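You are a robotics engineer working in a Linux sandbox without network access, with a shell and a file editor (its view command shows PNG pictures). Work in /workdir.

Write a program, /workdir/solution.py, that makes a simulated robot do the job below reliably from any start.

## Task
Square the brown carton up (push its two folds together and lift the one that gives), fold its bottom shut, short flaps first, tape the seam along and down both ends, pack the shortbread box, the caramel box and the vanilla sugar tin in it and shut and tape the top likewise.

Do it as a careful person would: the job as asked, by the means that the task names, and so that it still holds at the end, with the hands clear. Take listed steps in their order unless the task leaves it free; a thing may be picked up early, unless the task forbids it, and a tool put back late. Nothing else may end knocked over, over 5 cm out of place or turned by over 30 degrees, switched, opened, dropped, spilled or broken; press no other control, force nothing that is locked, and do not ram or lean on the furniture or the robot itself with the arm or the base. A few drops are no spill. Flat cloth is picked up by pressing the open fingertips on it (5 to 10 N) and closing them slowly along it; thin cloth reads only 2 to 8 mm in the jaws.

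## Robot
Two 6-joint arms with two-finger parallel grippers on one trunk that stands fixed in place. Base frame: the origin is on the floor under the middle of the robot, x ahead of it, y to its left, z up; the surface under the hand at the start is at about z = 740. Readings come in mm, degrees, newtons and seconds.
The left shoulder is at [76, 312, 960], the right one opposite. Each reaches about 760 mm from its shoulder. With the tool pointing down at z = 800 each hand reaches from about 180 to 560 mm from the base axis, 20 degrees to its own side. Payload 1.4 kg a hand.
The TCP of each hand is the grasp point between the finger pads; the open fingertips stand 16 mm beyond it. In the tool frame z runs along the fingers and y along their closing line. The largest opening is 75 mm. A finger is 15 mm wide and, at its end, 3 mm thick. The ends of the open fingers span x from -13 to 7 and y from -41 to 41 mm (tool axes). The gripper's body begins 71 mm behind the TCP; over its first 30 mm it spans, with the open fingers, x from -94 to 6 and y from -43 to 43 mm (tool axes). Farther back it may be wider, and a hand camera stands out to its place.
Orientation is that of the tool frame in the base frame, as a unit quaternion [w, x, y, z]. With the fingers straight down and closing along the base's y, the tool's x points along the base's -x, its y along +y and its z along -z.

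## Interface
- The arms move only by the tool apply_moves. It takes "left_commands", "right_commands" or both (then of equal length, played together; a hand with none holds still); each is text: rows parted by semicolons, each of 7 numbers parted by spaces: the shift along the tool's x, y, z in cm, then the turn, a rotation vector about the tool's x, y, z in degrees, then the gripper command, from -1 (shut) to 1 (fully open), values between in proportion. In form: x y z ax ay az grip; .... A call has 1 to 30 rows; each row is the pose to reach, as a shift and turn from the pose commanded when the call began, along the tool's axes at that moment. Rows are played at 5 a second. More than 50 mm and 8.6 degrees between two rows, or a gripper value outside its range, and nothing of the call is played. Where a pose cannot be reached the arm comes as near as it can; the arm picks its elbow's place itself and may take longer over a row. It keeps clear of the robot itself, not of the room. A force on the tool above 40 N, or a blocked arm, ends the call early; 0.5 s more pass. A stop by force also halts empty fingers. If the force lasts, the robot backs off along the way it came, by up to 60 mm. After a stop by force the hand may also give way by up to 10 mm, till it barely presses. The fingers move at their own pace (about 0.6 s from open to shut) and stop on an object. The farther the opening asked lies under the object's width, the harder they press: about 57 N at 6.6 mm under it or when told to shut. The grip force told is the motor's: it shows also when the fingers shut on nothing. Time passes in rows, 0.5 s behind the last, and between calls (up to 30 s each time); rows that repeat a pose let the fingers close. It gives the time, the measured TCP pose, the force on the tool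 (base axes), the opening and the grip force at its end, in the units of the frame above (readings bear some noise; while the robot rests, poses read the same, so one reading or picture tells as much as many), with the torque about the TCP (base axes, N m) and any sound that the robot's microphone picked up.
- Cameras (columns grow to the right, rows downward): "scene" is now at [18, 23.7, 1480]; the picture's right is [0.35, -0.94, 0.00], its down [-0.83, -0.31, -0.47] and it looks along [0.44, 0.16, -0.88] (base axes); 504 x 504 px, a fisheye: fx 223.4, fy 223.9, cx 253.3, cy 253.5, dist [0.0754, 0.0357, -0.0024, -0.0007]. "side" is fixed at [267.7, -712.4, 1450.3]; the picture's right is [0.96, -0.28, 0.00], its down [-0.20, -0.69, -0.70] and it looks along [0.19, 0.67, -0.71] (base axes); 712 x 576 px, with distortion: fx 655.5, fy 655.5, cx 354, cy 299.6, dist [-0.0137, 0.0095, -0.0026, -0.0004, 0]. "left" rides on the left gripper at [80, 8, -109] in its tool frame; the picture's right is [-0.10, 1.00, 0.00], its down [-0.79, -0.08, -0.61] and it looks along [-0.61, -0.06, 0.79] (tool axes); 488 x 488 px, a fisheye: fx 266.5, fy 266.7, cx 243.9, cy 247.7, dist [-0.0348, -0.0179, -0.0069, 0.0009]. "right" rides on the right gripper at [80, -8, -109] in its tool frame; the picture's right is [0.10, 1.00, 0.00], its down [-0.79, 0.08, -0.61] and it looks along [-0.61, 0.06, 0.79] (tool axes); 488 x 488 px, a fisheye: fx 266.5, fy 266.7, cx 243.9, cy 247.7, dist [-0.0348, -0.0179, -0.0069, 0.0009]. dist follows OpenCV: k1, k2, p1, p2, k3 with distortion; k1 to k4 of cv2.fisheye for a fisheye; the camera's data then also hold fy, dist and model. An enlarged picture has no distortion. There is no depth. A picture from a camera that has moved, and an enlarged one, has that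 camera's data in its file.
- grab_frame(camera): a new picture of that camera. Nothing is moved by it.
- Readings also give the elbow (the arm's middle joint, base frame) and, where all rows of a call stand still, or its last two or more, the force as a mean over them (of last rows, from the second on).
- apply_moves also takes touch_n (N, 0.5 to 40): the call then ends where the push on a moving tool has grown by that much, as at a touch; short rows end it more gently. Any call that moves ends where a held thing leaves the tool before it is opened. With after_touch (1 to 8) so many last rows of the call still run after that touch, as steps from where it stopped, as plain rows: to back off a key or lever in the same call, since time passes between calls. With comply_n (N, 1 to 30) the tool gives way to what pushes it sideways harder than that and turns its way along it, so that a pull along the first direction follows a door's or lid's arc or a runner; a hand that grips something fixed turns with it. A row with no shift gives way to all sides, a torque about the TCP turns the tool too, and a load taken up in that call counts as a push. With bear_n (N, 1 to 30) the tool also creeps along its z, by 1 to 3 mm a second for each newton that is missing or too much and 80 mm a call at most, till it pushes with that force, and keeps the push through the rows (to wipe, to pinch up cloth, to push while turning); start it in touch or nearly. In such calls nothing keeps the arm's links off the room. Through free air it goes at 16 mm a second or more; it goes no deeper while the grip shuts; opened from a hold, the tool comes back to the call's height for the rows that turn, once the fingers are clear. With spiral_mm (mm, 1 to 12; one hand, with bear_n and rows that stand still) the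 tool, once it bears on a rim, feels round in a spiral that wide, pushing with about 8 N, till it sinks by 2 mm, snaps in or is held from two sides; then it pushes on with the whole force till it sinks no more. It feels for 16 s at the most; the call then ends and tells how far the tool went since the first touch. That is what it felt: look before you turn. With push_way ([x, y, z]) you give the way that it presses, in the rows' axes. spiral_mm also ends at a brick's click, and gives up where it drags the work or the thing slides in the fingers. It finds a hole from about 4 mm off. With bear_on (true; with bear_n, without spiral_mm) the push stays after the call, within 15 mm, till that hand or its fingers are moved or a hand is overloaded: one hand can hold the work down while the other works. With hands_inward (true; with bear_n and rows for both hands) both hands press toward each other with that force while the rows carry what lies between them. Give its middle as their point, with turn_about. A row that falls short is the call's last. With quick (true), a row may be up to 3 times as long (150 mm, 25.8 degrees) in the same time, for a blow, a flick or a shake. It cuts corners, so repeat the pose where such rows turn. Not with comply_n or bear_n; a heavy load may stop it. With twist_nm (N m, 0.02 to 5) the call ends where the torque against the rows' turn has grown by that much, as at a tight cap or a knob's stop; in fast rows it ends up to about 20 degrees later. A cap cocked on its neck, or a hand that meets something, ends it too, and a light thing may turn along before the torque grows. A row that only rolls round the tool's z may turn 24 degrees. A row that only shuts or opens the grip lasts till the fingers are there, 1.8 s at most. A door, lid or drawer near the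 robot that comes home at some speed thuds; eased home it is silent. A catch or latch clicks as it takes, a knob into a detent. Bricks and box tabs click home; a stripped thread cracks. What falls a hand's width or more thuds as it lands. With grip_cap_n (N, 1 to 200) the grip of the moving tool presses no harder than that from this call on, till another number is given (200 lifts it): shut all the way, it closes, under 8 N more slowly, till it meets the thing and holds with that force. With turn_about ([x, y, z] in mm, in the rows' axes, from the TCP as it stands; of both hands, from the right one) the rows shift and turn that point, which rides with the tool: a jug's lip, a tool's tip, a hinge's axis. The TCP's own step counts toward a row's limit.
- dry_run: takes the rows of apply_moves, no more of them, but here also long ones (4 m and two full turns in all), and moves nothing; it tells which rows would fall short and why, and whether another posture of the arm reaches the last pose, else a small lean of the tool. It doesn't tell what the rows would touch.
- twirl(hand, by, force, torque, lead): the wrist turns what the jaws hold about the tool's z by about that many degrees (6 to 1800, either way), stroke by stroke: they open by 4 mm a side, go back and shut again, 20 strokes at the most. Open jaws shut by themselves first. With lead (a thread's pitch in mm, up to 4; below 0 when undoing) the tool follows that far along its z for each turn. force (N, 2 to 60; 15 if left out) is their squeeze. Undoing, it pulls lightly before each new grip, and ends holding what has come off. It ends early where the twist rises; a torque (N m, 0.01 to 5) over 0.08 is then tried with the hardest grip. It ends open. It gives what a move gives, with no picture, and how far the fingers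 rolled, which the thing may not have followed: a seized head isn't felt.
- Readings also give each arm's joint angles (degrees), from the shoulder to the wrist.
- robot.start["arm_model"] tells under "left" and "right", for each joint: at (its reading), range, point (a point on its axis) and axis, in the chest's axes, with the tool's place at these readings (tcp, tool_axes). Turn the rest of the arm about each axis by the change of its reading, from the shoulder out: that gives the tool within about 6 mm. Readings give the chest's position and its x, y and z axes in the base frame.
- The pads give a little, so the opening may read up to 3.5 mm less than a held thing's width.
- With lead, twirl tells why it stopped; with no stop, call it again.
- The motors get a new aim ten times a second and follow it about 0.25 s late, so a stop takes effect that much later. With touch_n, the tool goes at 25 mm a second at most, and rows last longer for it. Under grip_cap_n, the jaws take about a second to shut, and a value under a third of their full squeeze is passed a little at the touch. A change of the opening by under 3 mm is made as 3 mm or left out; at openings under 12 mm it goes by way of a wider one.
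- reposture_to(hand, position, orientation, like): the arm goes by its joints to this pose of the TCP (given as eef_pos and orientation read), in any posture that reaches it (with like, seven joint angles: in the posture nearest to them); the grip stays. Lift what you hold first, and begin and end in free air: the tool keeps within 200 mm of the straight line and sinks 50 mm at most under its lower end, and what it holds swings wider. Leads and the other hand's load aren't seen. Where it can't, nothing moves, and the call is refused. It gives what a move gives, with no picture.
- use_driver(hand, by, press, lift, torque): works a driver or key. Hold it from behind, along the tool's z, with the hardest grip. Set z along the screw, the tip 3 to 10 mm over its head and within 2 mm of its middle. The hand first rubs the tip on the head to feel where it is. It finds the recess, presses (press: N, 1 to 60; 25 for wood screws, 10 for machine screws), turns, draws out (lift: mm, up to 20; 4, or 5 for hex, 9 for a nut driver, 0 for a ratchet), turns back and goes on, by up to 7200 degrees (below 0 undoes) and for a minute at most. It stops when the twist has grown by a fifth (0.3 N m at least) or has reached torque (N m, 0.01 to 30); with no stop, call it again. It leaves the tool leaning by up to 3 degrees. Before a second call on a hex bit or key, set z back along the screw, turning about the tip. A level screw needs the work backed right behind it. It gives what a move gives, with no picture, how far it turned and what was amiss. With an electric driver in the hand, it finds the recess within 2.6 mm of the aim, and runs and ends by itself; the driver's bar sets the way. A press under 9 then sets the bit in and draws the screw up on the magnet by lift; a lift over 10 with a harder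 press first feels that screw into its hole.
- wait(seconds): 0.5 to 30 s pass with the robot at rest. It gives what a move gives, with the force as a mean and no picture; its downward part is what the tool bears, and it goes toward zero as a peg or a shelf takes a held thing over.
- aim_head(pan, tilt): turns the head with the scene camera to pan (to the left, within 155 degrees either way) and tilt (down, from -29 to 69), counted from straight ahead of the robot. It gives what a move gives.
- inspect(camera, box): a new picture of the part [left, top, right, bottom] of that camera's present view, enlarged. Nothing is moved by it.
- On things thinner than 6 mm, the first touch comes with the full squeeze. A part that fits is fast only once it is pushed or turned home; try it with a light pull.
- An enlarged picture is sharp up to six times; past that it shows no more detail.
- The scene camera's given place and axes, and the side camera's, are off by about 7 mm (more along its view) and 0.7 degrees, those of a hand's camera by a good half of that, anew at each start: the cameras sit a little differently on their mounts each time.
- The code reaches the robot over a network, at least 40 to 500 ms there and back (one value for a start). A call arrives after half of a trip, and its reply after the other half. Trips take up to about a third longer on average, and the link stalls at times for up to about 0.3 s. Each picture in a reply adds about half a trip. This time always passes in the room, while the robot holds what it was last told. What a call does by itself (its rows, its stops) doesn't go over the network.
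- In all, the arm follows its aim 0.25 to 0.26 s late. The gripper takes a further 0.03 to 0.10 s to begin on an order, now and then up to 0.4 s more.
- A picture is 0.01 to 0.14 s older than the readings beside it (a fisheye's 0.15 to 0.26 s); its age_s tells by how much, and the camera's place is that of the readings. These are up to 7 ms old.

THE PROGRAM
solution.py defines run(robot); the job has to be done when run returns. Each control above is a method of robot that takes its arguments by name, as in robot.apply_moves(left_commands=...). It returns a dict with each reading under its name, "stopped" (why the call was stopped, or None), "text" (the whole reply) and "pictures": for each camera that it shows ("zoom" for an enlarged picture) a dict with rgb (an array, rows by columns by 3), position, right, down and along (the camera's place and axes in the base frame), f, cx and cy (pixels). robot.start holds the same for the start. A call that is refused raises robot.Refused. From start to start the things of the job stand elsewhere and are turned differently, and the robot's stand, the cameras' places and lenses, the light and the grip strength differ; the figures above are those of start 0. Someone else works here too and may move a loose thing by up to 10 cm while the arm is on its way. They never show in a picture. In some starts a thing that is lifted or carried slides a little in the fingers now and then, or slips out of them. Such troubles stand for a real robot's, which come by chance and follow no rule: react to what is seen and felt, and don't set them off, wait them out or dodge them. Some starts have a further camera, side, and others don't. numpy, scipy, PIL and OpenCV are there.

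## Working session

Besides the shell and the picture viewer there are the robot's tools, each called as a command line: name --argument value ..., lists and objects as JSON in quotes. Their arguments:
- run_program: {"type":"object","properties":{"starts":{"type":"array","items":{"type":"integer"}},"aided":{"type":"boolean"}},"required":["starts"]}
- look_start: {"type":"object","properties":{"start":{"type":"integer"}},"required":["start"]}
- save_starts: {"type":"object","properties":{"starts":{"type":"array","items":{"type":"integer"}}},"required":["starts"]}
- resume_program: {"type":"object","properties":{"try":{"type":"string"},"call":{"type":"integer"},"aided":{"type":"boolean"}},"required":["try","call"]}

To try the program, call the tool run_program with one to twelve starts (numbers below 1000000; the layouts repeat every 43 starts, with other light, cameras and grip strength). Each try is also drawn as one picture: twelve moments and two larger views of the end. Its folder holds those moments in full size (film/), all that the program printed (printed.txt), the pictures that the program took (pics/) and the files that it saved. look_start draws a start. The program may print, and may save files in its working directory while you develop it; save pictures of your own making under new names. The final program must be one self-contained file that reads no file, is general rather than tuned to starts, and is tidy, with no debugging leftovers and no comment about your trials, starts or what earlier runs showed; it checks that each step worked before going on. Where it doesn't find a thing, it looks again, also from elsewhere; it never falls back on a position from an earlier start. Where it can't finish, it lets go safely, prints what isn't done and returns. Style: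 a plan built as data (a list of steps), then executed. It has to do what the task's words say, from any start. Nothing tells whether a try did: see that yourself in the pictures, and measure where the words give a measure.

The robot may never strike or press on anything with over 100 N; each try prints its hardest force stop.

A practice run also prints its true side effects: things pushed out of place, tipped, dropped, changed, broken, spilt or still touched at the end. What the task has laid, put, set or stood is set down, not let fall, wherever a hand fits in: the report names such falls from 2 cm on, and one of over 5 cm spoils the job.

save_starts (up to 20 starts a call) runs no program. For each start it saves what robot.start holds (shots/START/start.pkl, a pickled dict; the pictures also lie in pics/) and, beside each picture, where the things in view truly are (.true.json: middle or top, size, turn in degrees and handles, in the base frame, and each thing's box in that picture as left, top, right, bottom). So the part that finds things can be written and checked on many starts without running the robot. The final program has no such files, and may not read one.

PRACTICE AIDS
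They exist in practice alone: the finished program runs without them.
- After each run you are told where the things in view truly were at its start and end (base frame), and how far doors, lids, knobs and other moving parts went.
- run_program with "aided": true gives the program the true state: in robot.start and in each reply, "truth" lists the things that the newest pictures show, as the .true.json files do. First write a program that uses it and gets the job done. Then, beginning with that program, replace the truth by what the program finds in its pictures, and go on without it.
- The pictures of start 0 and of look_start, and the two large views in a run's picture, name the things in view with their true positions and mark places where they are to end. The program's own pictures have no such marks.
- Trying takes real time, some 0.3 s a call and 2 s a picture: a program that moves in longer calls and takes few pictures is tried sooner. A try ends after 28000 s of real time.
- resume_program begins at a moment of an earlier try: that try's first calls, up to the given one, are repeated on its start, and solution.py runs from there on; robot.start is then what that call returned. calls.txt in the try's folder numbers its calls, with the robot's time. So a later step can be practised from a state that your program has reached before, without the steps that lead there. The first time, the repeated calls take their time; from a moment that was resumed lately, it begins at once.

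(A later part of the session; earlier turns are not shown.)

resume_program --try "068_start0" --call 132 --aided true

```text
start 0: the program ran to its end; ended at 387 s after 43 calls; force stops 0; side effects: none; picture: runs/070_start0/film.png
truly, at the start (base frame, mm): brown carton middle [430.0, -99.0, 742.0], turned -92.0 degrees; shortbread box middle [607.0, 149.0, 769.0], turned 58.0 degrees; brown carton inside top [385.0, -97.0, 818.0], turned -92.0 degrees; caramel box middle [517.0, 203.0, 766.0], turned 62.0 degrees; vanilla sugar tin middle [431.0, 266.0, 768.0], turned 66.0 degrees; brown carton front bottom flap middle [341.0, -95.0, 742.0], turned to 0.0 degrees (shut 90.0, open 0.0); brown carton left bottom flap middle [346.0, -60.0, 748.0], turned to 0.0 degrees (shut 90.0, open 0.0); brown carton back bottom flap middle [334.0, -245.0, 751.0], turned to 0.0 degrees (shut 90.0, open 0.0); brown carton left wall middle [431.0, -64.0, 748.0], turned to 2.0 degrees (shut 90.0, open 0.0); brown carton right bottom flap middle [337.0, -280.0, 744.0], turned to -0.0 degrees (shut 90.0, open 0.0); brown carton back wall middle [423.0, -249.0, 751.0], turned to 178.0 degrees (shut 90.0, open 0.0); brown carton right wall middle [421.0, -284.0, 744.0], turned to 2.0 degrees (shut 90.0, open 0.0); brown carton left top flap middle [516.0, -67.0, 748.0], turned to 0.0 degrees (shut 90.0, open 0.0); brown carton front top flap middle [518.0, -103.0, 742.0], turned to 0.0 degrees (shut 90.0, open 0.0); brown carton back top flap middle [512.0, -252.0, 751.0], turned to 0.0 degrees (shut 90.0, open 0.0); brown carton right top flap middle [506.0, -287.0, 744.0], turned to -0.0 degrees (shut 90.0, open 0.0)
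truly, at the end (base frame, mm): brown carton middle [339.0, -166.0, 866.0], turned -70.0 degrees; shortbread box middle [607.0, 149.0, 769.0], turned 58.0 degrees; brown carton inside top [411.0, -141.0, 911.0], turned -70.0 degrees; caramel box middle [517.0, 203.0, 766.0], turned 62.0 degrees; vanilla sugar tin middle [431.0, 266.0, 768.0], turned 66.0 degrees; brown carton front bottom flap middle [338.0, -167.0, 955.0], turned to -1.4 degrees (shut 90.0, open 0.0); brown carton right bottom flap middle [439.0, -214.0, 925.0], turned to 71.5 degrees (shut 90.0, open 0.0); brown carton right wall middle [450.0, -249.0, 866.0], turned to 87.4 degrees (shut 90.0, open 0.0); brown carton right top flap middle [449.0, -249.0, 782.0], turned to 0.0 degrees (shut 90.0, open 0.0); brown carton front top flap middle [339.0, -166.0, 778.0], turned to 1.0 degrees (shut 90.0, open 0.0); brown carton left bottom flap middle [385.0, -73.0, 924.0], turned to 73.1 degrees (shut 90.0, open 0.0); brown carton back bottom flap middle [490.0, -119.0, 955.0], turned to -7.7 degrees (shut 90.0, open 0.0); brown carton back wall middle [485.0, -121.0, 866.0], turned to 92.6 degrees (shut 90.0, open 0.0); red tape gun middle [486.0, -567.0, 778.0], turned -7.0 degrees; tape board middle [497.0, -571.0, 744.0], turned -102.0 degrees; brown carton left wall middle [375.0, -38.0, 866.0], turned to 87.4 degrees (shut 90.0, open 0.0)
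truly, parts that move: brown carton front bottom flap turns from 90 (shut) to 0 (open) degrees: 0 at the start, -1.5 to 0.1 on the way, -1.4 at the end; brown carton left bottom flap turns from 90 (shut) to 0 (open) degrees: 0 at the start, 0 to 140.5 on the way, 73.1 at the end; brown carton back bottom flap turns from 90 (shut) to 0 (open) degrees: 0 at the start, -7.7 to 0 on the way, -7.7 at the end; brown carton left wall turns from 90 (shut) to 0 (open) degrees: 2 at the start, 2 to 87.5 on the way, 87.4 at the end; brown carton right bottom flap turns from 90 (shut) to 0 (open) degrees: -0 at the start, -0.4 to 135.9 on the way, 71.5 at the end; brown carton back wall turns from 90 (shut) to 0 (open) degrees: 178 at the start, 92.5 to 178 on the way, 92.6 at the end; brown carton right wall turns from 90 (shut) to 0 (open) degrees: 2 at the start, 2 to 87.5 on the way, 87.4 at the end; brown carton left top flap turns from 90 (shut) to 0 (open) degrees: 0 at the start, 0 to 0 on the way, 0 at the end
(133 -20 69)         R(133 -18 67) F(0 -1 1) <> c(9 77 -50) y-64 t90 bb=-7 lw=82 
(110 -20 65)         R(116 -16 65) F(1 -1 5) <> c(6 77 -50) y-64 t90 bb=-7 lb=10 lw=82 
(86 -20 50)         R(94 -15 58) F(0 3 8) <> c(6 76 -50) y-64 t90 bb=-7 lb=27 lw=83 
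(66 -20 22)         R(68 -15 18) F(1 -1 3) <> c(1 81 -50) y-68 t90 bb=-7 lb=66 lw=87 
(63 -20 10)         R(69 -18 12) F(2 -1 6) <> c(-0 82 -50) y-68 t90 bb=-7 lb=70 lw=87 
(62 -20 0)         R(71 -21 10) F(2 -1 7) <> c(-0 82 -50) y-68 t90 bb=-7 lb=71 lw=87 
(66 -20 -16)         R(71 -21 -10) F(1 0 7) <> c(-1 82 -50) y-68 t90 bb=-7 lb=107 lw=88 
(65 -20 -36)         R(62 -19 -40) F(-2 0 5) <> c(-1 83 -50) y-68 t90 bb=-7 lb=140 lw=88 
  see carton (412 -148 114) sc 0.27 (retry 0.25) k0 err (-0.9 3.5 2.5)
(-134 -20 72)         R(-134 -18 73) F(1 -1 3) <> c(3 76 -50) y-68 t90 bb=-7 lb=73 lw=87 
(-111 -20 68)         R(-116 -19 71) F(-1 1 4) <> c(6 77 -50) y-68 t90 bb=-7 lb=73 rb=10 lw=87 
(-86 -20 53)         R(-92 -22 63) F(-1 1 7) <> c(7 76 -50) y-68 t90 bb=-7 lb=73 rb=29 lw=87 
(-64 -20 17)         R(-69 -15 15) F(-0 -0 5) <> c(15 77 -50) y-68 t90 bb=-7 lb=73 rb=71 lw=87 
(-63 -20 10)         R(-66 -15 7) F(-3 1 4) <> c(15 77 -50) y-68 t90 bb=-7 lb=73 rb=82 lw=87 
(-62 -20 1)         R(-66 -16 6) F(-3 1 7) <> c(15 76 -50) y-68 t90 bb=-7 lb=74 rb=83 lw=87 
(-65 -20 -15)         R(-69 -20 1) F(-2 1 9) <> c(14 72 -50) y-68 t90 bb=-8 lb=81 rb=90 bt=4 lw=87 
(-65 -20 -37)         R(-65 -17 -39) F(-1 1 5) <> c(17 75 -50) y-69 t90 bb=-8 lb=108 rb=136 lw=87
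```

```bash
cd /workdir/dev; ls; wc -l *.py; cat mk.sh; cat base.py
```

```text
base.py
bench.py
cache
calib.py
dbg.py
dbg0.py
e.py
job.py
lay.py
lib.py
lint.py
mk.sh
mkworld.py
off.py
old
parts.txt
plan.py
pr.sh
rig.py
see.py
sheet.py
strokes.py
t.py
t2.py
tcal.py
things.py
  315 base.py
  141 bench.py
  181 calib.py
  102 dbg.py
    1 dbg0.py
   10 e.py
  158 job.py
   25 lay.py
   27 lib.py
   13 lint.py
   11 mkworld.py
   28 off.py
  206 plan.py
  221 rig.py
  130 see.py
   22 sheet.py
  265 strokes.py
    9 t.py
    6 t2.py
   17 tcal.py
   51 things.py
 1939 total
#!/bin/bash
# usage: mk.sh exp.py [run[_start] checkpoint] -> builds ../solution.py from the parts
cd /workdir/dev
cat base.py rig.py $(cat parts.txt 2>/dev/null) dbg.py > ../solution.py
if [ -n "$2" ]; then r=${2%_*}; s='*'; [[ $2 == *_* ]] && s=${2#*_}; d=$(ls -d /workdir/runs/$(printf %03d $r)_start$s); f=$(find $d -name ck_$3.txt | head -1); echo "RESUME = $(cat $f)" >> ../solution.py; echo "try $(basename $d) call $(grep -o "^{'calls':[0-9]*" $f | cut -d: -f2)"; fi
cat $1 >> ../solution.py && python3 lint.py
import math
import re
from collections import namedtuple
from itertools import product

import cv2
import numpy as np
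from scipy import ndimage, optimize
from scipy.spatial.transform import Rotation

X, Y, Z = np.eye(3)
HANDS = ("left", "right")
SIGN = {"left": 1.0, "right": -1.0}


# ---------------------------------------------------------------- geometry

def vec(*v):
    return np.array(v, float)


def unit(v):
    v = np.asarray(v, float)
    return v / np.linalg.norm(v)


def cross(a, b):
    return vec(a[1] * b[2] - a[2] * b[1], a[2] * b[0] - a[0] * b[2], a[0] * b[1] - a[1] * b[0])


def sin(degrees):
    return math.sin(math.radians(degrees))


def cos(degrees):
    return math.cos(math.radians(degrees))


def turn(axis, degrees):
    return cv2.Rodrigues(unit(axis) * math.radians(degrees))[0]


def rotvec(matrix):
    return np.degrees(Rotation.from_matrix(matrix).as_rotvec())


def from_rotvec(v):
    return Rotation.from_rotvec(np.radians(v)).as_matrix()


def wrap(degrees, period=360.0):
    return (degrees + period / 2) % period - period / 2


def aim(z, x):
    """Tool axes with the fingers along z and the camera's side towards x."""
    z = unit(z)
    x = unit(np.asarray(x, float) - z * np.dot(x, z))
    return np.array([x, cross(z, x), z]).T


DOWN, FORWARD = aim(-Z, -X), aim(X, -Z)


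class Pose:
    """A rigid frame: origin p (mm) and axes R (columns)."""

    def __init__(self, p=(0, 0, 0), R=np.eye(3)):
        self.p, self.R = np.array(p, float), np.array(R, float)

    def __mul__(self, other):
        return Pose(self.p + self.R @ other.p, self.R @ other.R)

    def inv(self):
        return Pose(-self.R.T @ self.p, self.R.T)

    def at(self, *point):
        return np.asarray(point[0] if len(point) == 1 else point, float) @ self.R.T + self.p

    def local(self, point):
        return (np.asarray(point, float) - self.p) @ self.R

    def moved(self, shift):
        return Pose(self.p + shift, self.R)

    def along(self, *shift):
        return Pose(self.at(*shift), self.R)

    def turned(self, axis, degrees, about=None):
        about = self.p if about is None else np.asarray(about, float)
        R = turn(axis, degrees)
        return Pose(about + R @ (self.p - about), R @ self.R)

    def blend(self, other, t):
        return Pose(self.p + t * (other.p - self.p), from_rotvec(t * rotvec(other.R @ self.R.T)) @ self.R)

    def gap(self, other):
        return np.linalg.norm(other.p - self.p), np.linalg.norm(rotvec(other.R @ self.R.T))

    @property
    def yaw(self):
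        return math.degrees(math.atan2(self.R[1, 0], self.R[0, 0]))

    def __repr__(self):
        return "[%.1f %.1f %.1f | x %.2f %.2f %.2f | z %.2f %.2f %.2f]" % (*self.p, *self.R[:, 0], *self.R[:, 2])


def flat_pose(x, y, z, yaw):
    return Pose((x, y, z), turn(Z, yaw))


# ---------------------------------------------------------------- arm model

UPPER_ARM, FOREARM, WRIST, HAND, TCP_OFFSET = 264.0, (245.0, 60.0), 74.0, 166.3, 44.0
TIP = 16.0
STIFFNESS = vec(80, 80, 80, 10, 10, 10)
JOINT_RANGE = np.array([[-148, 173], [-88, 118], [2, 175], [-88, 88], [2, 178], [-118, 118]], float)


def arm_base(hand):
    return vec(60.0, 300.0 * SIGN[hand], 960.0)


def joints_for(hand, pose):
    """The six joint angles that give a tool pose, or None when it is too far."""
    x, z = pose.R[:, 0], pose.R[:, 2]
    wrist = pose.p - TCP_OFFSET * x - HAND * z - arm_base(hand)
    heading = math.atan2(wrist[1], wrist[0])
    out = vec(math.cos(heading), math.sin(heading), 0)
    side = cross(Z, out)
    pitch = math.atan2(-z[2], z @ out)
    r = wrist @ out - WRIST * math.cos(pitch) - 20.0
    h = wrist[2] + WRIST * math.sin(pitch)
    lower = math.hypot(*FOREARM)
    cosine = (r * r + h * h - UPPER_ARM ** 2 - lower ** 2) / (2 * UPPER_ARM * lower)
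    if abs(cosine) > 1:
        return None
    bend = math.acos(cosine)
    q2 = math.atan2(r, h) - math.atan2(lower * math.sin(bend), UPPER_ARM + lower * cosine)
    q3 = bend + math.atan2(FOREARM[1], FOREARM[0])
    q4 = pitch - (q2 + q3 - math.pi / 2)
    q5 = math.asin(np.clip(z @ side, -1, 1))
    level_x = -out * math.sin(pitch) - Z * math.cos(pitch)
    q6 = math.atan2(cross(level_x, x) @ z, level_x @ x)
    s = SIGN[hand]
    q = np.degrees([-s * heading, q2, q3, q4, math.pi / 2 + s * q5, -s * q6])
    q[3] = wrap(q[3])
    return q


def arm_chain(hand, q):
    """A point on each joint's axis, these axes, and the tool's pose."""
    s = SIGN[hand]
    R = turn(Z, -s * q[0])
    pitch_axis = R[:, 1]
    shoulder = arm_base(hand) + R @ vec(20, 0, 0)
    R = R @ turn(Y, q[1])
    elbow = shoulder + R @ vec(0, 0, UPPER_ARM)
    R = R @ turn(Y, q[2] - 90)
    wrist = elbow + R @ vec(FOREARM[0], 0, FOREARM[1])
    R = R @ turn(Y, q[3])
    swivel, swivel_axis = wrist + R @ vec(WRIST, 0, 0), s * R[:, 2]
    R = R @ turn(Z, s * (q[4] - 90)) @ turn(X, -s * q[5])
    return (np.array([arm_base(hand), shoulder, elbow, wrist, swivel, swivel]),
            np.array([-s * Z, pitch_axis, pitch_axis, pitch_axis, swivel_axis, -s * R[:, 0]]),
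            Pose(swivel + R @ vec(HAND, 0, -TCP_OFFSET), R @ FORWARD))


def tool_at(hand, q):
    return arm_chain(hand, q)[2]


def torques(hand, q, force, point):
    """The joint torques (N m) with which a point of the tool exerts a force."""
    points, axes, _ = arm_chain(hand, q)
    return np.cross(axes, point - points) @ force / 1000


def pressing(hand, pose, force, point):
    """The command under which the soft arm rests at a pose while a point of it exerts a force."""
    q = joints_for(hand, pose)
    if q is None:
        return pose
    return tool_at(hand, q + np.degrees(torques(hand, q, force, point) / STIFFNESS))


def margin(hand, pose):
    """Degrees left to the nearest joint limit; below zero the pose is out of reach."""
    q = joints_for(hand, pose)
    if q is None:
        return -90.0
    return min(np.min(q - JOINT_RANGE[:, 0]), np.min(JOINT_RANGE[:, 1] - q), q[2] - 22.0)


# ---------------------------------------------------------------- room taken by the arms

TABLE = 740.0
STAND = Pose((0, 0, 790)), vec(172, 407, 107)


def hand_balls(opening):
    """Balls (x, y, z, radius) in the tool frame that cover the gripper and its camera, from the tips on."""
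    finger = np.array([(0, 2, 11, 6), (-2, 4, 0, 8), (-8, 7, -14, 13), (-20, 10, -32, 18), (-5, 12, -50, 14),
                       (-40, 12, -48, 18), (-75, 12, -62, 20)]) + vec(0, opening / 2, 0, 0)
    half = np.vstack([finger, [(x, 25, -88, 20) for x in (-12, -44, -76)]])
    return np.vstack([np.hstack([half, half * vec(1, -1, 1, 1)]).reshape(-1, 4),
                      [(-44, 0, -120, 38), (-44, 0, -166, 40), (15, 0, -125, 16), (45, 0, -128, 16), (80, 0, -120, 27)]])


def arm_balls(hand, q, balls):
    """Centres and radii of the balls that cover the whole arm, for many postures at once."""
    q = np.radians(np.atleast_2d(q))
    s = SIGN[hand]

    def about(axis, angles):
        return Rotation.from_rotvec(angles[:, None] * axis).as_matrix()

    R = about(Z, -s * q[:, 0])
    shoulder = arm_base(hand) + R @ vec(20, 0, 0)
    R = R @ about(Y, q[:, 1])
    elbow = shoulder + R @ vec(0, 0, UPPER_ARM)
    R = R @ about(Y, q[:, 2] - math.pi / 2)
    knuckle, wrist = (elbow + R @ vec(along, 0, FOREARM[1]) for along in (40, FOREARM[0]))
    R = R @ about(Y, q[:, 3])
    swivel, motor = (wrist + R @ vec(WRIST, 0, up) for up in (0, 62))
    R = R @ about(Z, s * (q[:, 4] - math.pi / 2)) @ about(X, -s * q[:, 5])
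    on_tool = vec(HAND, 0, -TCP_OFFSET) + balls[:, :3] @ FORWARD.T
    spans = (shoulder, elbow, 4), (knuckle, wrist, 6), (swivel, motor, 2)
    links = [np.linspace(a, b, n, axis=1) for a, b, n in spans]
    centres = np.concatenate([swivel[:, None] + np.einsum("nij,kj->nki", R, on_tool), *links], axis=1)
    return centres, np.r_[balls[:, 3], np.full(12, 44.0)]


def box_distance(points, frame, half):
    q = np.abs(frame.local(points)) - half
    return np.linalg.norm(np.maximum(q, 0), axis=-1) + np.minimum(q.max(-1), 0)


def panel_distance(points, corner, u, v):
    a, b = (np.clip((points - corner) @ side / (side @ side), 0, 1)[..., None] for side in (u, v))
    return np.linalg.norm(points - corner - a * u - b * v, axis=-1)


def clearance(arm, boxes=(), other_arm=None):
    """The least distance from an arm to the table, the robot's stand, the boxes and the other arm."""
    centres, radii = arm
    near = np.minimum(centres[..., 2] - TABLE, np.linalg.norm(centres[..., :2], axis=-1) - 45.0)
    for frame, half in (STAND, *boxes):
        near = np.minimum(near, box_distance(centres, frame, half))
    if other_arm is not None:
        for centre, radius in zip(other_arm[0][0], other_arm[1]):
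            near = np.minimum(near, np.linalg.norm(centres - centre, axis=-1) - radius)
    return (near - radii).min(-1)


# ---------------------------------------------------------------- cameras

class View:
    """A picture with its camera: projects points and casts rays."""

    def __init__(self, data):
        self.rgb = data["rgb"]
        self.pose = Pose(data["position"], np.column_stack([data["right"], data["down"], data["along"]]))
        self.f = vec(data["f"], data.get("fy", data["f"]))
        self.c = vec(data["cx"], data["cy"])
        self.k = np.array(data["dist"], float) if data.get("model") == "fisheye" else None
        self.clear = np.ones(self.rgb.shape[:2], np.uint8)

    def hide(self, centres, radii):
        """Notes the parts of the picture that balls cover."""
        depths = self.pose.local(centres)[:, 2]
        for (u, v), radius, depth in zip(self.project(centres), radii, depths):
            if depth > radius + 20:
                cv2.circle(self.clear, (int(u), int(v)), int(self.f[0] * (radius + 2) / depth), 0, -1)

    def bent(self, angle):
        a2 = angle * angle
        return angle * (1 + a2 * (self.k[0] + a2 * (self.k[1] + a2 * (self.k[2] + a2 * self.k[3]))))

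    def project(self, points):
        q = self.pose.local(points)
        if self.k is None:
            return q[..., :2] / np.maximum(q[..., 2:], 1e-6) * self.f + self.c
        r = np.maximum(np.linalg.norm(q[..., :2], axis=-1, keepdims=True), 1e-9)
        return q[..., :2] / r * self.bent(np.minimum(np.arctan2(r, q[..., 2:]), 1.5)) * self.f + self.c

    def rays(self, pixels):
        d = (np.asarray(pixels, float) - self.c) / self.f
        if self.k is None:
            q = np.concatenate([d, np.ones(d.shape[:-1] + (1,))], -1)
            q /= np.linalg.norm(q, axis=-1, keepdims=True)
        else:
            r = np.maximum(np.linalg.norm(d, axis=-1, keepdims=True), 1e-9)
            table = np.linspace(0, 1.5, 300)
            angle = np.interp(r, self.bent(table), table)
            q = np.concatenate([d / r * np.sin(angle), np.cos(angle)], -1)
        return q @ self.pose.R.T

    def on_level(self, pixels, z):
        d = self.rays(pixels)
        return self.pose.p + d * ((z - self.pose.p[2]) / d[..., 2:])

    def shows(self, points):
        uv = self.project(points)
        return np.all((uv > 2) & (uv < vec(*self.rgb.shape[1::-1]) - 3), axis=-1)

    def sample(self, points, image=None):
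        uv = self.project(points).astype(np.float32)
        image = self.rgb if image is None else image
        return cv2.remap(image, uv[..., 0], uv[..., 1], cv2.INTER_LINEAR, borderMode=cv2.BORDER_REPLICATE)


def level_grid(xs, ys, z, pitch):
    x, y = np.meshgrid(np.arange(*xs, pitch), np.arange(*ys, pitch), indexing="ij")
    return np.stack([x, y, np.full(x.shape, z)], -1)
```

```bash
cd /workdir/dev; cat rig.py calib.py
```

```text
# ---------------------------------------------------------------- motion

class Trouble(Exception):
    """A step did not work out."""


Key = namedtuple("Key", "pose force point", defaults=(None, None))
Key.__doc__ = "A tool pose at which a point of the tool (the fingertip, if none is given) exerts a force."


def other(hand):
    return "left" if hand == "right" else "right"


def tip_at(point, R):
    return Pose(point - TIP * R[:, 2], R)


def aim_of(hand, key):
    """The pose to command for a pose or a key."""
    if isinstance(key, Pose) or key.force is None:
        return key if isinstance(key, Pose) else key.pose
    return pressing(hand, key.pose, key.force, key.pose.at(0, 0, TIP) if key.point is None else key.point)


class Rig:
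    """The robot, moved by true poses in the base frame."""

    def __init__(self, robot):
        self.robot = robot
        self.now = dict(robot.start)
        self.bias, self.head_fix, self.head = {h: Bias(h) for h in HANDS}, Pose(), None
        self.told = {h: self.read(h) for h in HANDS}
        self.sent = {h: self.pose(h) for h in HANDS}
        self.jaw = {h: min(1.0, self.opening(h) / 37.5 - 1) for h in HANDS}
        self.carried = {h: np.zeros((0, 4)) for h in HANDS}
        self.load = {h: None for h in HANDS}
        self.adrift = {h: False for h in HANDS}
        self.boxes = {}
        self.heard = []
        self.dice = np.random.default_rng(0)

    def call(self, name, **arguments):
        reply = getattr(self.robot, name)(**arguments)
        self.now.update(reply)
        self.heard += [word.strip() for row in reply["text"].splitlines() if row.startswith("heard:")
                       for word in row[6:].split(",")]
        return reply

    def read(self, hand):
        w, x, y, z = self.now[hand + "_orientation"]
        return Pose(self.now[hand + "_eef_pos"], Rotation.from_quat([x, y, z, w]).as_matrix())

    def pose(self, hand):
        return self.bias[hand].true(self.read(hand))

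    def tip(self, hand):
        return self.pose(hand).at(0, 0, TIP)

    def force(self, hand):
        return np.array(self.now[hand + "_contact_force"], float)

    def opening(self, hand):
        return self.now[hand + "_opening"]

    def adopt(self, biases, head_fix):
        self.bias, self.head_fix = biases, head_fix
        self.sent = {h: biases[h].true(self.told[h]) for h in HANDS}

    def correct(self, hand, shift):
        """Takes the hand to lie by a shift off where it was thought to be."""
        self.bias[hand].base = self.bias[hand].base.moved(shift)
        self.sent[hand] = self.sent[hand].moved(shift)

    def look(self, point=None, radius=None):
        """The head's whole picture, or an enlarged one of the room around a point."""
        if point is None:
            view = self.head = View(self.call("grab_frame", camera="scene")["pictures"]["scene"])
        else:
            half = radius * self.head.f[0] / np.linalg.norm(point - self.head.pose.p)
            middle = np.clip(self.head.project(point), half, vec(*self.head.clear.shape[::-1]) - half)
            box = [int(v) for v in (*(middle - half), *(middle + half))]
            view = View(self.call("inspect", camera="scene", box=box)["pictures"]["zoom"])
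        view.pose = self.head_fix * view.pose
        for hand in HANDS:
            centres, radii = self.arm(hand)
            view.hide(centres[0], radii)
        return view

    def snapshot(self, hand):
        """A hand camera's picture, with the camera's place as told."""
        self.call("wait", seconds=0.5)
        return View(self.call("grab_frame", camera=hand)["pictures"][hand])

    def glance(self, hand):
        """A hand camera's picture, with the camera's true place and the gripper left out."""
        view = self.snapshot(hand)
        view.pose = self.bias[hand].camera(self.read(hand), view.pose)
        balls = hand_balls(self.opening(hand))[:20]
        view.hide(self.pose(hand).at(balls[:, :3]), balls[:, 3])
        return view

    def command(self, hand, pose):
        """What the motors are told, so that the tool and its load come to a pose."""
        if self.load[hand] is not None:
            weight, point = self.load[hand]
            pose = pressing(hand, pose, weight * Z, pose.at(point))
        return self.bias[hand].read(pose)

    def play(self, rows, **options):
        """Plays equally long lists of poses, one for each hand. Tells why it stopped early."""
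        for first in range(0, len(next(iter(rows.values()))), 30):
            told = {h: [self.command(h, pose) for pose in poses[first:first + 30]] for h, poses in rows.items()}
            commands = {h + "_commands": "; ".join(
                "%.3f %.3f %.3f %.3f %.3f %.3f %.3f" % (*(step.p / 10), *rotvec(step.R), self.jaw[h])
                for step in (self.told[h].inv() * pose for pose in poses)) for h, poses in told.items()}
            reply = self.call("apply_moves", **commands, **options)
            stopped = reply["stopped"]
            short = [float(mm) for mm in re.findall(r"short by ([\d.]+) mm", reply["text"])]
            if max(short, default=0) > 15:
                stopped = stopped or "out of reach"
            for hand, poses in rows.items():
                self.adrift[hand] |= bool(stopped or short)
                self.told[hand] = self.read(hand) if stopped else told[hand][-1]
                self.sent[hand] = self.pose(hand) if stopped else poses[first:first + 30][-1]
            if stopped:
                return stopped
        return None

    def move(self, ways, step=20.0, swing=5.0, hold=0, **options):
        """Straight lines through poses or keys; the hands reach their n-th ones together."""
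        rows, at = {h: [] for h in ways}, {h: self.sent[h] for h in ways}
        for i in range(max(map(len, ways.values()))):
            goal = {h: aim_of(h, way[min(i, len(way) - 1)]) for h, way in ways.items()}
            n = max(1, math.ceil(np.max([np.divide(at[h].gap(goal[h]), (step, swing)) for h in ways]) - 1e-6))
            for h in ways:
                rows[h] += [at[h].blend(goal[h], (k + 1) / n) for k in range(n)]
            at = goal
        stopped = self.play({h: r + r[-1:] * hold for h, r in rows.items()}, **options)
        if stopped and "touch_n" not in options:
            raise Trouble("a move was stopped: %s" % stopped)
        return stopped

    def go(self, hand, *way, **options):
        return self.move({hand: way}, **options)

    def set_jaws(self, width, *hands):
        """The opening that the hands take up during their next move."""
        for hand in hands:
            self.jaw[hand] = float(np.clip(width / 37.5 - 1, -1, 1))

    def grip(self, hand, width, rows=4, **options):
        self.set_jaws(width, hand)
        self.play({hand: [self.sent[hand]] * rows}, **options)
        return self.opening(hand)

    def arm(self, hand, q=None):
        opening = max(self.opening(hand), 37.5 * (self.jaw[hand] + 1))
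        balls = np.vstack([hand_balls(opening), self.carried[hand]])
        return arm_balls(hand, joints_for(hand, self.pose(hand)) if q is None else q, balls)

    def route(self, hand, start, goal, wanted=30.0):
        """Postures from start to goal that keep clear of what is known to stand around."""
        neighbour = self.arm(other(hand))

        def room(q):
            return clearance(self.arm(hand, q), self.boxes.values(), neighbour)

        def ways(bends):
            return np.clip(start + (goal - start) * t + humps @ bends, *(JOINT_RANGE + (5, -5)).T)

        t = np.linspace(0, 1, 25)[:, None]
        ends = np.minimum(room(np.array([start, goal])) - 3.0, wanted)
        weights = vec(3, 3, 2.5, 2, 1.5, 1)
        humps = np.hstack([np.sin(math.pi * t), np.sin(2 * math.pi * t) / 2, np.sin(3 * math.pi * t) / 3])
        need = np.minimum(wanted, np.minimum(ends[0] + 200 * t[:, 0], ends[1] + 200 * (1 - t[:, 0])))
        best, spread = np.zeros((3, 6)), 0.0
        for attempt in range(20):
            bends = best + spread * self.dice.normal(size=(60 if spread else 1, 3, 6))
            bends[0] = best
            q = ways(bends)
            lack = np.maximum(need - room(q.reshape(-1, 6)).reshape(len(q), -1), 0)
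            cost = 10 * lack.sum(1) + np.linalg.norm(np.diff(q, axis=1) * weights, axis=-1).sum(1)
            k = np.argmin(cost)
            best, spread = bends[k], 18.0 * 0.9 ** attempt
            if lack[k].max() < 1.0 and attempt % 5 == 0:
                break
        if lack[k].max() > 15.0:
            raise Trouble("no free way for the %s arm" % hand)
        return q[k]

    def travel(self, hand, goal):
        """Takes a hand through free air to a pose."""
        if margin(hand, goal) < 0:
            raise Trouble("out of the %s arm's reach" % hand)
        if np.all(np.array(self.sent[hand].gap(goal)) < 1.0):
            return
        way = self.route(hand, joints_for(hand, self.sent[hand]), joints_for(hand, goal))
        fine = np.column_stack([np.interp(np.linspace(0, 24, 241), np.arange(25), column) for column in way.T])
        poses = [tool_at(hand, q) for q in fine] + [goal]
        rows, last = [], self.sent[hand]
        for pose, following in zip(poses, poses[1:]):
            if np.any(np.array(last.gap(following)) > (36.0, 7.0)):
                rows.append(pose)
                last = pose
        if self.play({hand: rows + [goal]}):
            raise Trouble("the %s arm was stopped on its way" % hand)
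        if self.adrift[hand]:
            self.anchor(hand)

    def anchor(self, hand):
        """Gives the motors their aim outright: after a move that fell short it is known only roughly."""
        x, y, z, w = Rotation.from_matrix(self.told[hand].R).as_quat()
        try:
            self.call("reposture_to", hand=hand, position=self.told[hand].p.tolist(), orientation=[w, x, y, z],
                      like=list(self.now[hand + "_joint angles"]))
            self.adrift[hand] = False
        except self.robot.Refused:
            pass


# ---------------------------------------------------------------- calibration

MAP_PITCH, MAP_LEVEL = 1.5, TABLE + 4.0
FINGER_ENDS = np.array([(4.6, -39.0, TIP), (4.6, 39.0, TIP)])


def weight_torques(q):
    """What the arm's own weight asks of the three pitch joints (N m)."""
    upper, fore, hand = q[1], q[1] + q[2] - 90, q[1] + q[2] + q[3] - 90
    wrist = cos(hand) * (1.0 + 0.9 * sin(q[4]))
    elbow = wrist + 5.2 * cos(fore) + 1.3 * sin(fore)
    return vec(0, elbow + 8.5 * sin(upper), elbow, wrist, 0, 0)


class Bias:
    """How an arm and its camera truly lie, compared with what the motors tell.

    The values, in units of their spread, are the joints' offsets, their sag, the mount's tilt,
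    the error left at the pose where the readings were zeroed, and the camera's shift and turn.
    """

    USUAL = np.r_[0, -0.6, 1.6, 0, 0, 0, 0.075, -0.18, 0.5, 0.3, -0.6, 1.5, 0, -1, np.zeros(6)]
    SPREAD = np.r_[0.6, 0.7, 0.6, 2.2, 1.6, 2.4, 0.03, 0.08, 0.2, 0.25, 0.4, 2, 2, 2, 2.5, 2.5, 5, 0.35, 0.35, 0.35]

    def __init__(self, hand, values=np.zeros(20)):
        self.hand, self.values = hand, values
        self.offsets, sag, tilt, rest, shift, swing = np.split(self.USUAL + self.SPREAD * values, (6, 9, 11, 14, 17))
        self.sag = np.r_[0, sag, 0, 0]
        self.mount = Pose(shift, from_rotvec(swing))
        self.base = Pose(R=from_rotvec((SIGN[hand] * tilt[0], tilt[1], 0)))
        zeroed = Pose((400, SIGN[hand] * 325, 800), DOWN)
        self.base = self.base.moved(zeroed.p + rest - self.true(zeroed).p)

    def error(self, q):
        return self.offsets + self.sag * weight_torques(q)

    def true(self, read):
        q = joints_for(self.hand, read)
        return read if q is None else self.base * tool_at(self.hand, q + self.error(q))

    def read(self, true):
        q = joints_for(self.hand, self.base.inv() * true)
        if q is None:
            return true
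        return tool_at(self.hand, np.clip(q - self.error(q - self.error(q)), *JOINT_RANGE.T))

    def camera(self, read, told):
        return self.true(read) * read.inv() * told * self.mount


def texture(rgb):
    grey = np.log(rgb.astype(np.float32).mean(2) + 8)
    return cv2.GaussianBlur(grey, (0, 0), 1.0) - cv2.GaussianBlur(grey, (0, 0), 8)


def past_the_hand(view, points):
    """Which points a hand camera sees beside its own gripper."""
    uv = view.project(points) - view.c
    hidden = (uv[..., 1] > 1.2 * np.maximum(np.abs(uv[..., 0]) - 95, 0) - 45) & (np.abs(uv[..., 0]) < 175)
    return view.shows(points) & ~hidden & (np.linalg.norm(uv, axis=-1) < 255)


def finger_ends(views, tool):
    """Where the open fingertips stand in a hand's pictures."""
    warmth = np.percentile([(v.rgb[..., 0] - v.rgb[..., 2].astype(float)) / (v.rgb.sum(2) + 30.0) for v in views],
                           60, axis=0)
    ends = []
    for u, v in np.round(views[0].project(tool.at(FINGER_ENDS))).astype(int):
        patch = cv2.resize(cv2.GaussianBlur(warmth[v - 35:v + 45, u - 35:u + 35], (0, 0), 0.6), None, fx=4, fy=4)
        labels = ndimage.label(patch < np.percentile(patch, (5, 70)).mean())[0]
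        rows, columns = np.nonzero(labels == 1 + np.bincount(labels[-1], minlength=2)[1:].argmax())
        end = vec(columns[rows < rows.min() + 8].mean(), rows.min())
        ends.append((end + 0.5) / 4 - 0.5 + (u - 35, v - 35))
    return np.array(ends)


class TableMap:
    """The table's texture as the head sees it, with marks that the hand cameras can find again."""

    def __init__(self, views):
        self.points = level_grid((200, 800), (-750, 600), MAP_LEVEL, MAP_PITCH)
        self.image = np.zeros(self.points.shape[:2], np.float32)
        seen = np.zeros(self.image.shape, np.uint8)
        for view in views[::-1]:
            shown = ndimage.binary_erosion(view.shows(self.points), iterations=4)
            self.image[shown] = texture(view.sample(self.points))[shown]
            seen[shown] = 1
        mask = cv2.erode(seen, np.ones((25, 25)))
        corners = cv2.goodFeaturesToTrack(self.image, 600, 0.003, 9, mask=mask, blockSize=9)
        self.cells = corners[:, 0, ::-1].astype(int)
        self.marks = self.points[tuple(self.cells.T)]

    def find(self, view, reach, half):
        """Rows of mark number, pixel and the 2 x 2 weights that the mark's texture earns."""
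        image, free = texture(view.sample(self.points)), past_the_hand(view, self.points)
        found = []
        for number, (i, j) in enumerate(self.cells):
            own, wide = (np.s_[i - n:i + n + 1, j - n:j + n + 1] for n in (half, half + reach))
            if image[wide].shape != (2 * (half + reach) + 1,) * 2 or not free[own].all():
                continue
            score = cv2.matchTemplate(image[wide], self.image[own], cv2.TM_CCOEFF_NORMED)
            a, b = np.unravel_index(score.argmax(), score.shape)
            if score[a, b] < 0.7 or min(a, b) == 0 or max(a, b) == 2 * reach:
                continue
            s = score[a - 1:a + 2, b - 1:b + 2].astype(float)
            cross = (s[0, 2] + s[2, 0] - s[0, 0] - s[2, 2]) / 4
            bend = np.array([[-np.diff(s[:, 1], 2)[0], cross], [cross, -np.diff(s[1], 2)[0]]])
            values, axes = np.linalg.eigh(bend)
            if values[0] > 0.003:
                shift = vec(a, b) - reach + np.linalg.solve(bend, vec(s[2, 1] - s[0, 1], s[1, 2] - s[1, 0]) / 2)
                pixel = view.project(self.marks[number] + MAP_PITCH * vec(*shift, 0))
                found.append([number, *pixel, *(np.sqrt(values / values[1])[:, None] * axes.T).ravel()])
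        return np.array(found).reshape(-1, 7)


def calibrate(head_views, shots):
    """Each arm's Bias and the head camera's error, such that all pictures agree on the table.

    A shot is a hand, its pose as read, and its picture.
    """
    table, eye = TableMap(head_views), head_views[0].pose.p
    told = [view.pose for _, _, view in shots]
    ends = {}
    for hand in HANDS:
        own = [shot for shot in shots if shot[0] == hand]
        ends[hand] = own[0][2], own[0][1].inv() * own[0][2].pose, finger_ends([s[2] for s in own], own[0][1])

    def unpack(x):
        left, right, shift, swing = np.split(x, (20, 40, 43))
        fix = Pose(eye + shift * (4, 4, 7), from_rotvec(0.5 * swing)) * Pose(-eye)
        return {"left": Bias("left", left), "right": Bias("right", right)}, fix

    def place(x):
        biases, fix = unpack(x)
        for (hand, read, view), pose in zip(shots, told):
            view.pose = biases[hand].camera(read, pose)
        return biases, fix

    def misfit(x, heights):
        biases, fix = place(x)
        rays = fix.at(table.marks) - fix.at(eye)
        marks = fix.at(eye) + rays * ((heights - fix.at(eye)[2]) / rays[:, 2])[:, None]
        gaps = []
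        for (_, _, view), rows in zip(shots, found):
            points = marks[rows[:, 0].astype(int)]
            gap = (view.on_level(rows[:, 1:3], points[:, 2:]) - points)[:, :2]
            noise = 0.6 + 0.003 * np.sum((points - view.pose.p) ** 2, 1) / (view.pose.p[2] - TABLE)
            gaps.append(np.einsum("nij,nj->ni", rows[:, 3:].reshape(-1, 2, 2), gap) / noise[:, None])
        for hand, (view, mount, pixels) in ends.items():
            view.pose = mount * biases[hand].mount
            gaps.append((view.project(FINGER_ENDS) - pixels) / 0.4)
        return np.vstack(gaps)

    x, heights = np.zeros(46), np.full(len(table.marks), MAP_LEVEL)
    for reach, half, scales in ((30, 13, (20, 10, 6, 4, 3, 2)), (20, 10, (6, 4, 3, 2, 1.5, 1, 1, 1))):
        place(x)
        found = [table.find(view, reach, half) for _, _, view in shots]
        number = np.r_[np.concatenate(found)[:, 0].astype(int), np.zeros(4, int)]
        for scale in scales:
            gaps = misfit(x, heights)
            weights = 1 / (1 + np.sum(gaps ** 2, 1) / scale ** 2)
            weights[-4:] = 1
            by_x = np.stack([misfit(x + nudge, heights) - gaps for nudge in np.eye(len(x)) * 0.01], -1) / 0.01
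            by_height = misfit(x, heights + 1) - gaps
            level = np.where((heights > TABLE + 5) & (scale < 2), TABLE + 9.5, TABLE if scale < 2 else MAP_LEVEL)
            pull = 1 / ((2 + scale) ** 2 + (heights - level) ** 2)
            link, own, slope = np.zeros((len(heights), len(x))), pull.copy(), pull * (heights - level)
            np.add.at(link, number, np.einsum("n,ni,nij->nj", weights, by_height, by_x))
            np.add.at(own, number, weights * np.sum(by_height ** 2, 1))
            np.add.at(slope, number, weights * np.sum(by_height * gaps, 1))
            normal = np.eye(len(x)) + np.einsum("n,nij,nik->jk", weights, by_x, by_x) - link.T @ (link / own[:, None])
            step = -np.linalg.solve(normal, x + np.einsum("n,nij,ni->j", weights, by_x, gaps) - link.T @ (slope / own))
            x, heights = x + step, heights - (slope + link @ step) / own
    agreed = np.linalg.norm(misfit(x, heights), axis=1) < 1.5
    counts = [part.sum() for part in np.split(agreed, np.cumsum([len(rows) for rows in found]))]
    for hand in HANDS:
        if sum(n >= 15 for n, shot in zip(counts, shots) if shot[0] == hand) < 4:
            raise Trouble("the %s hand's camera does not recognise the table" % hand)
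    return unpack(x)
```

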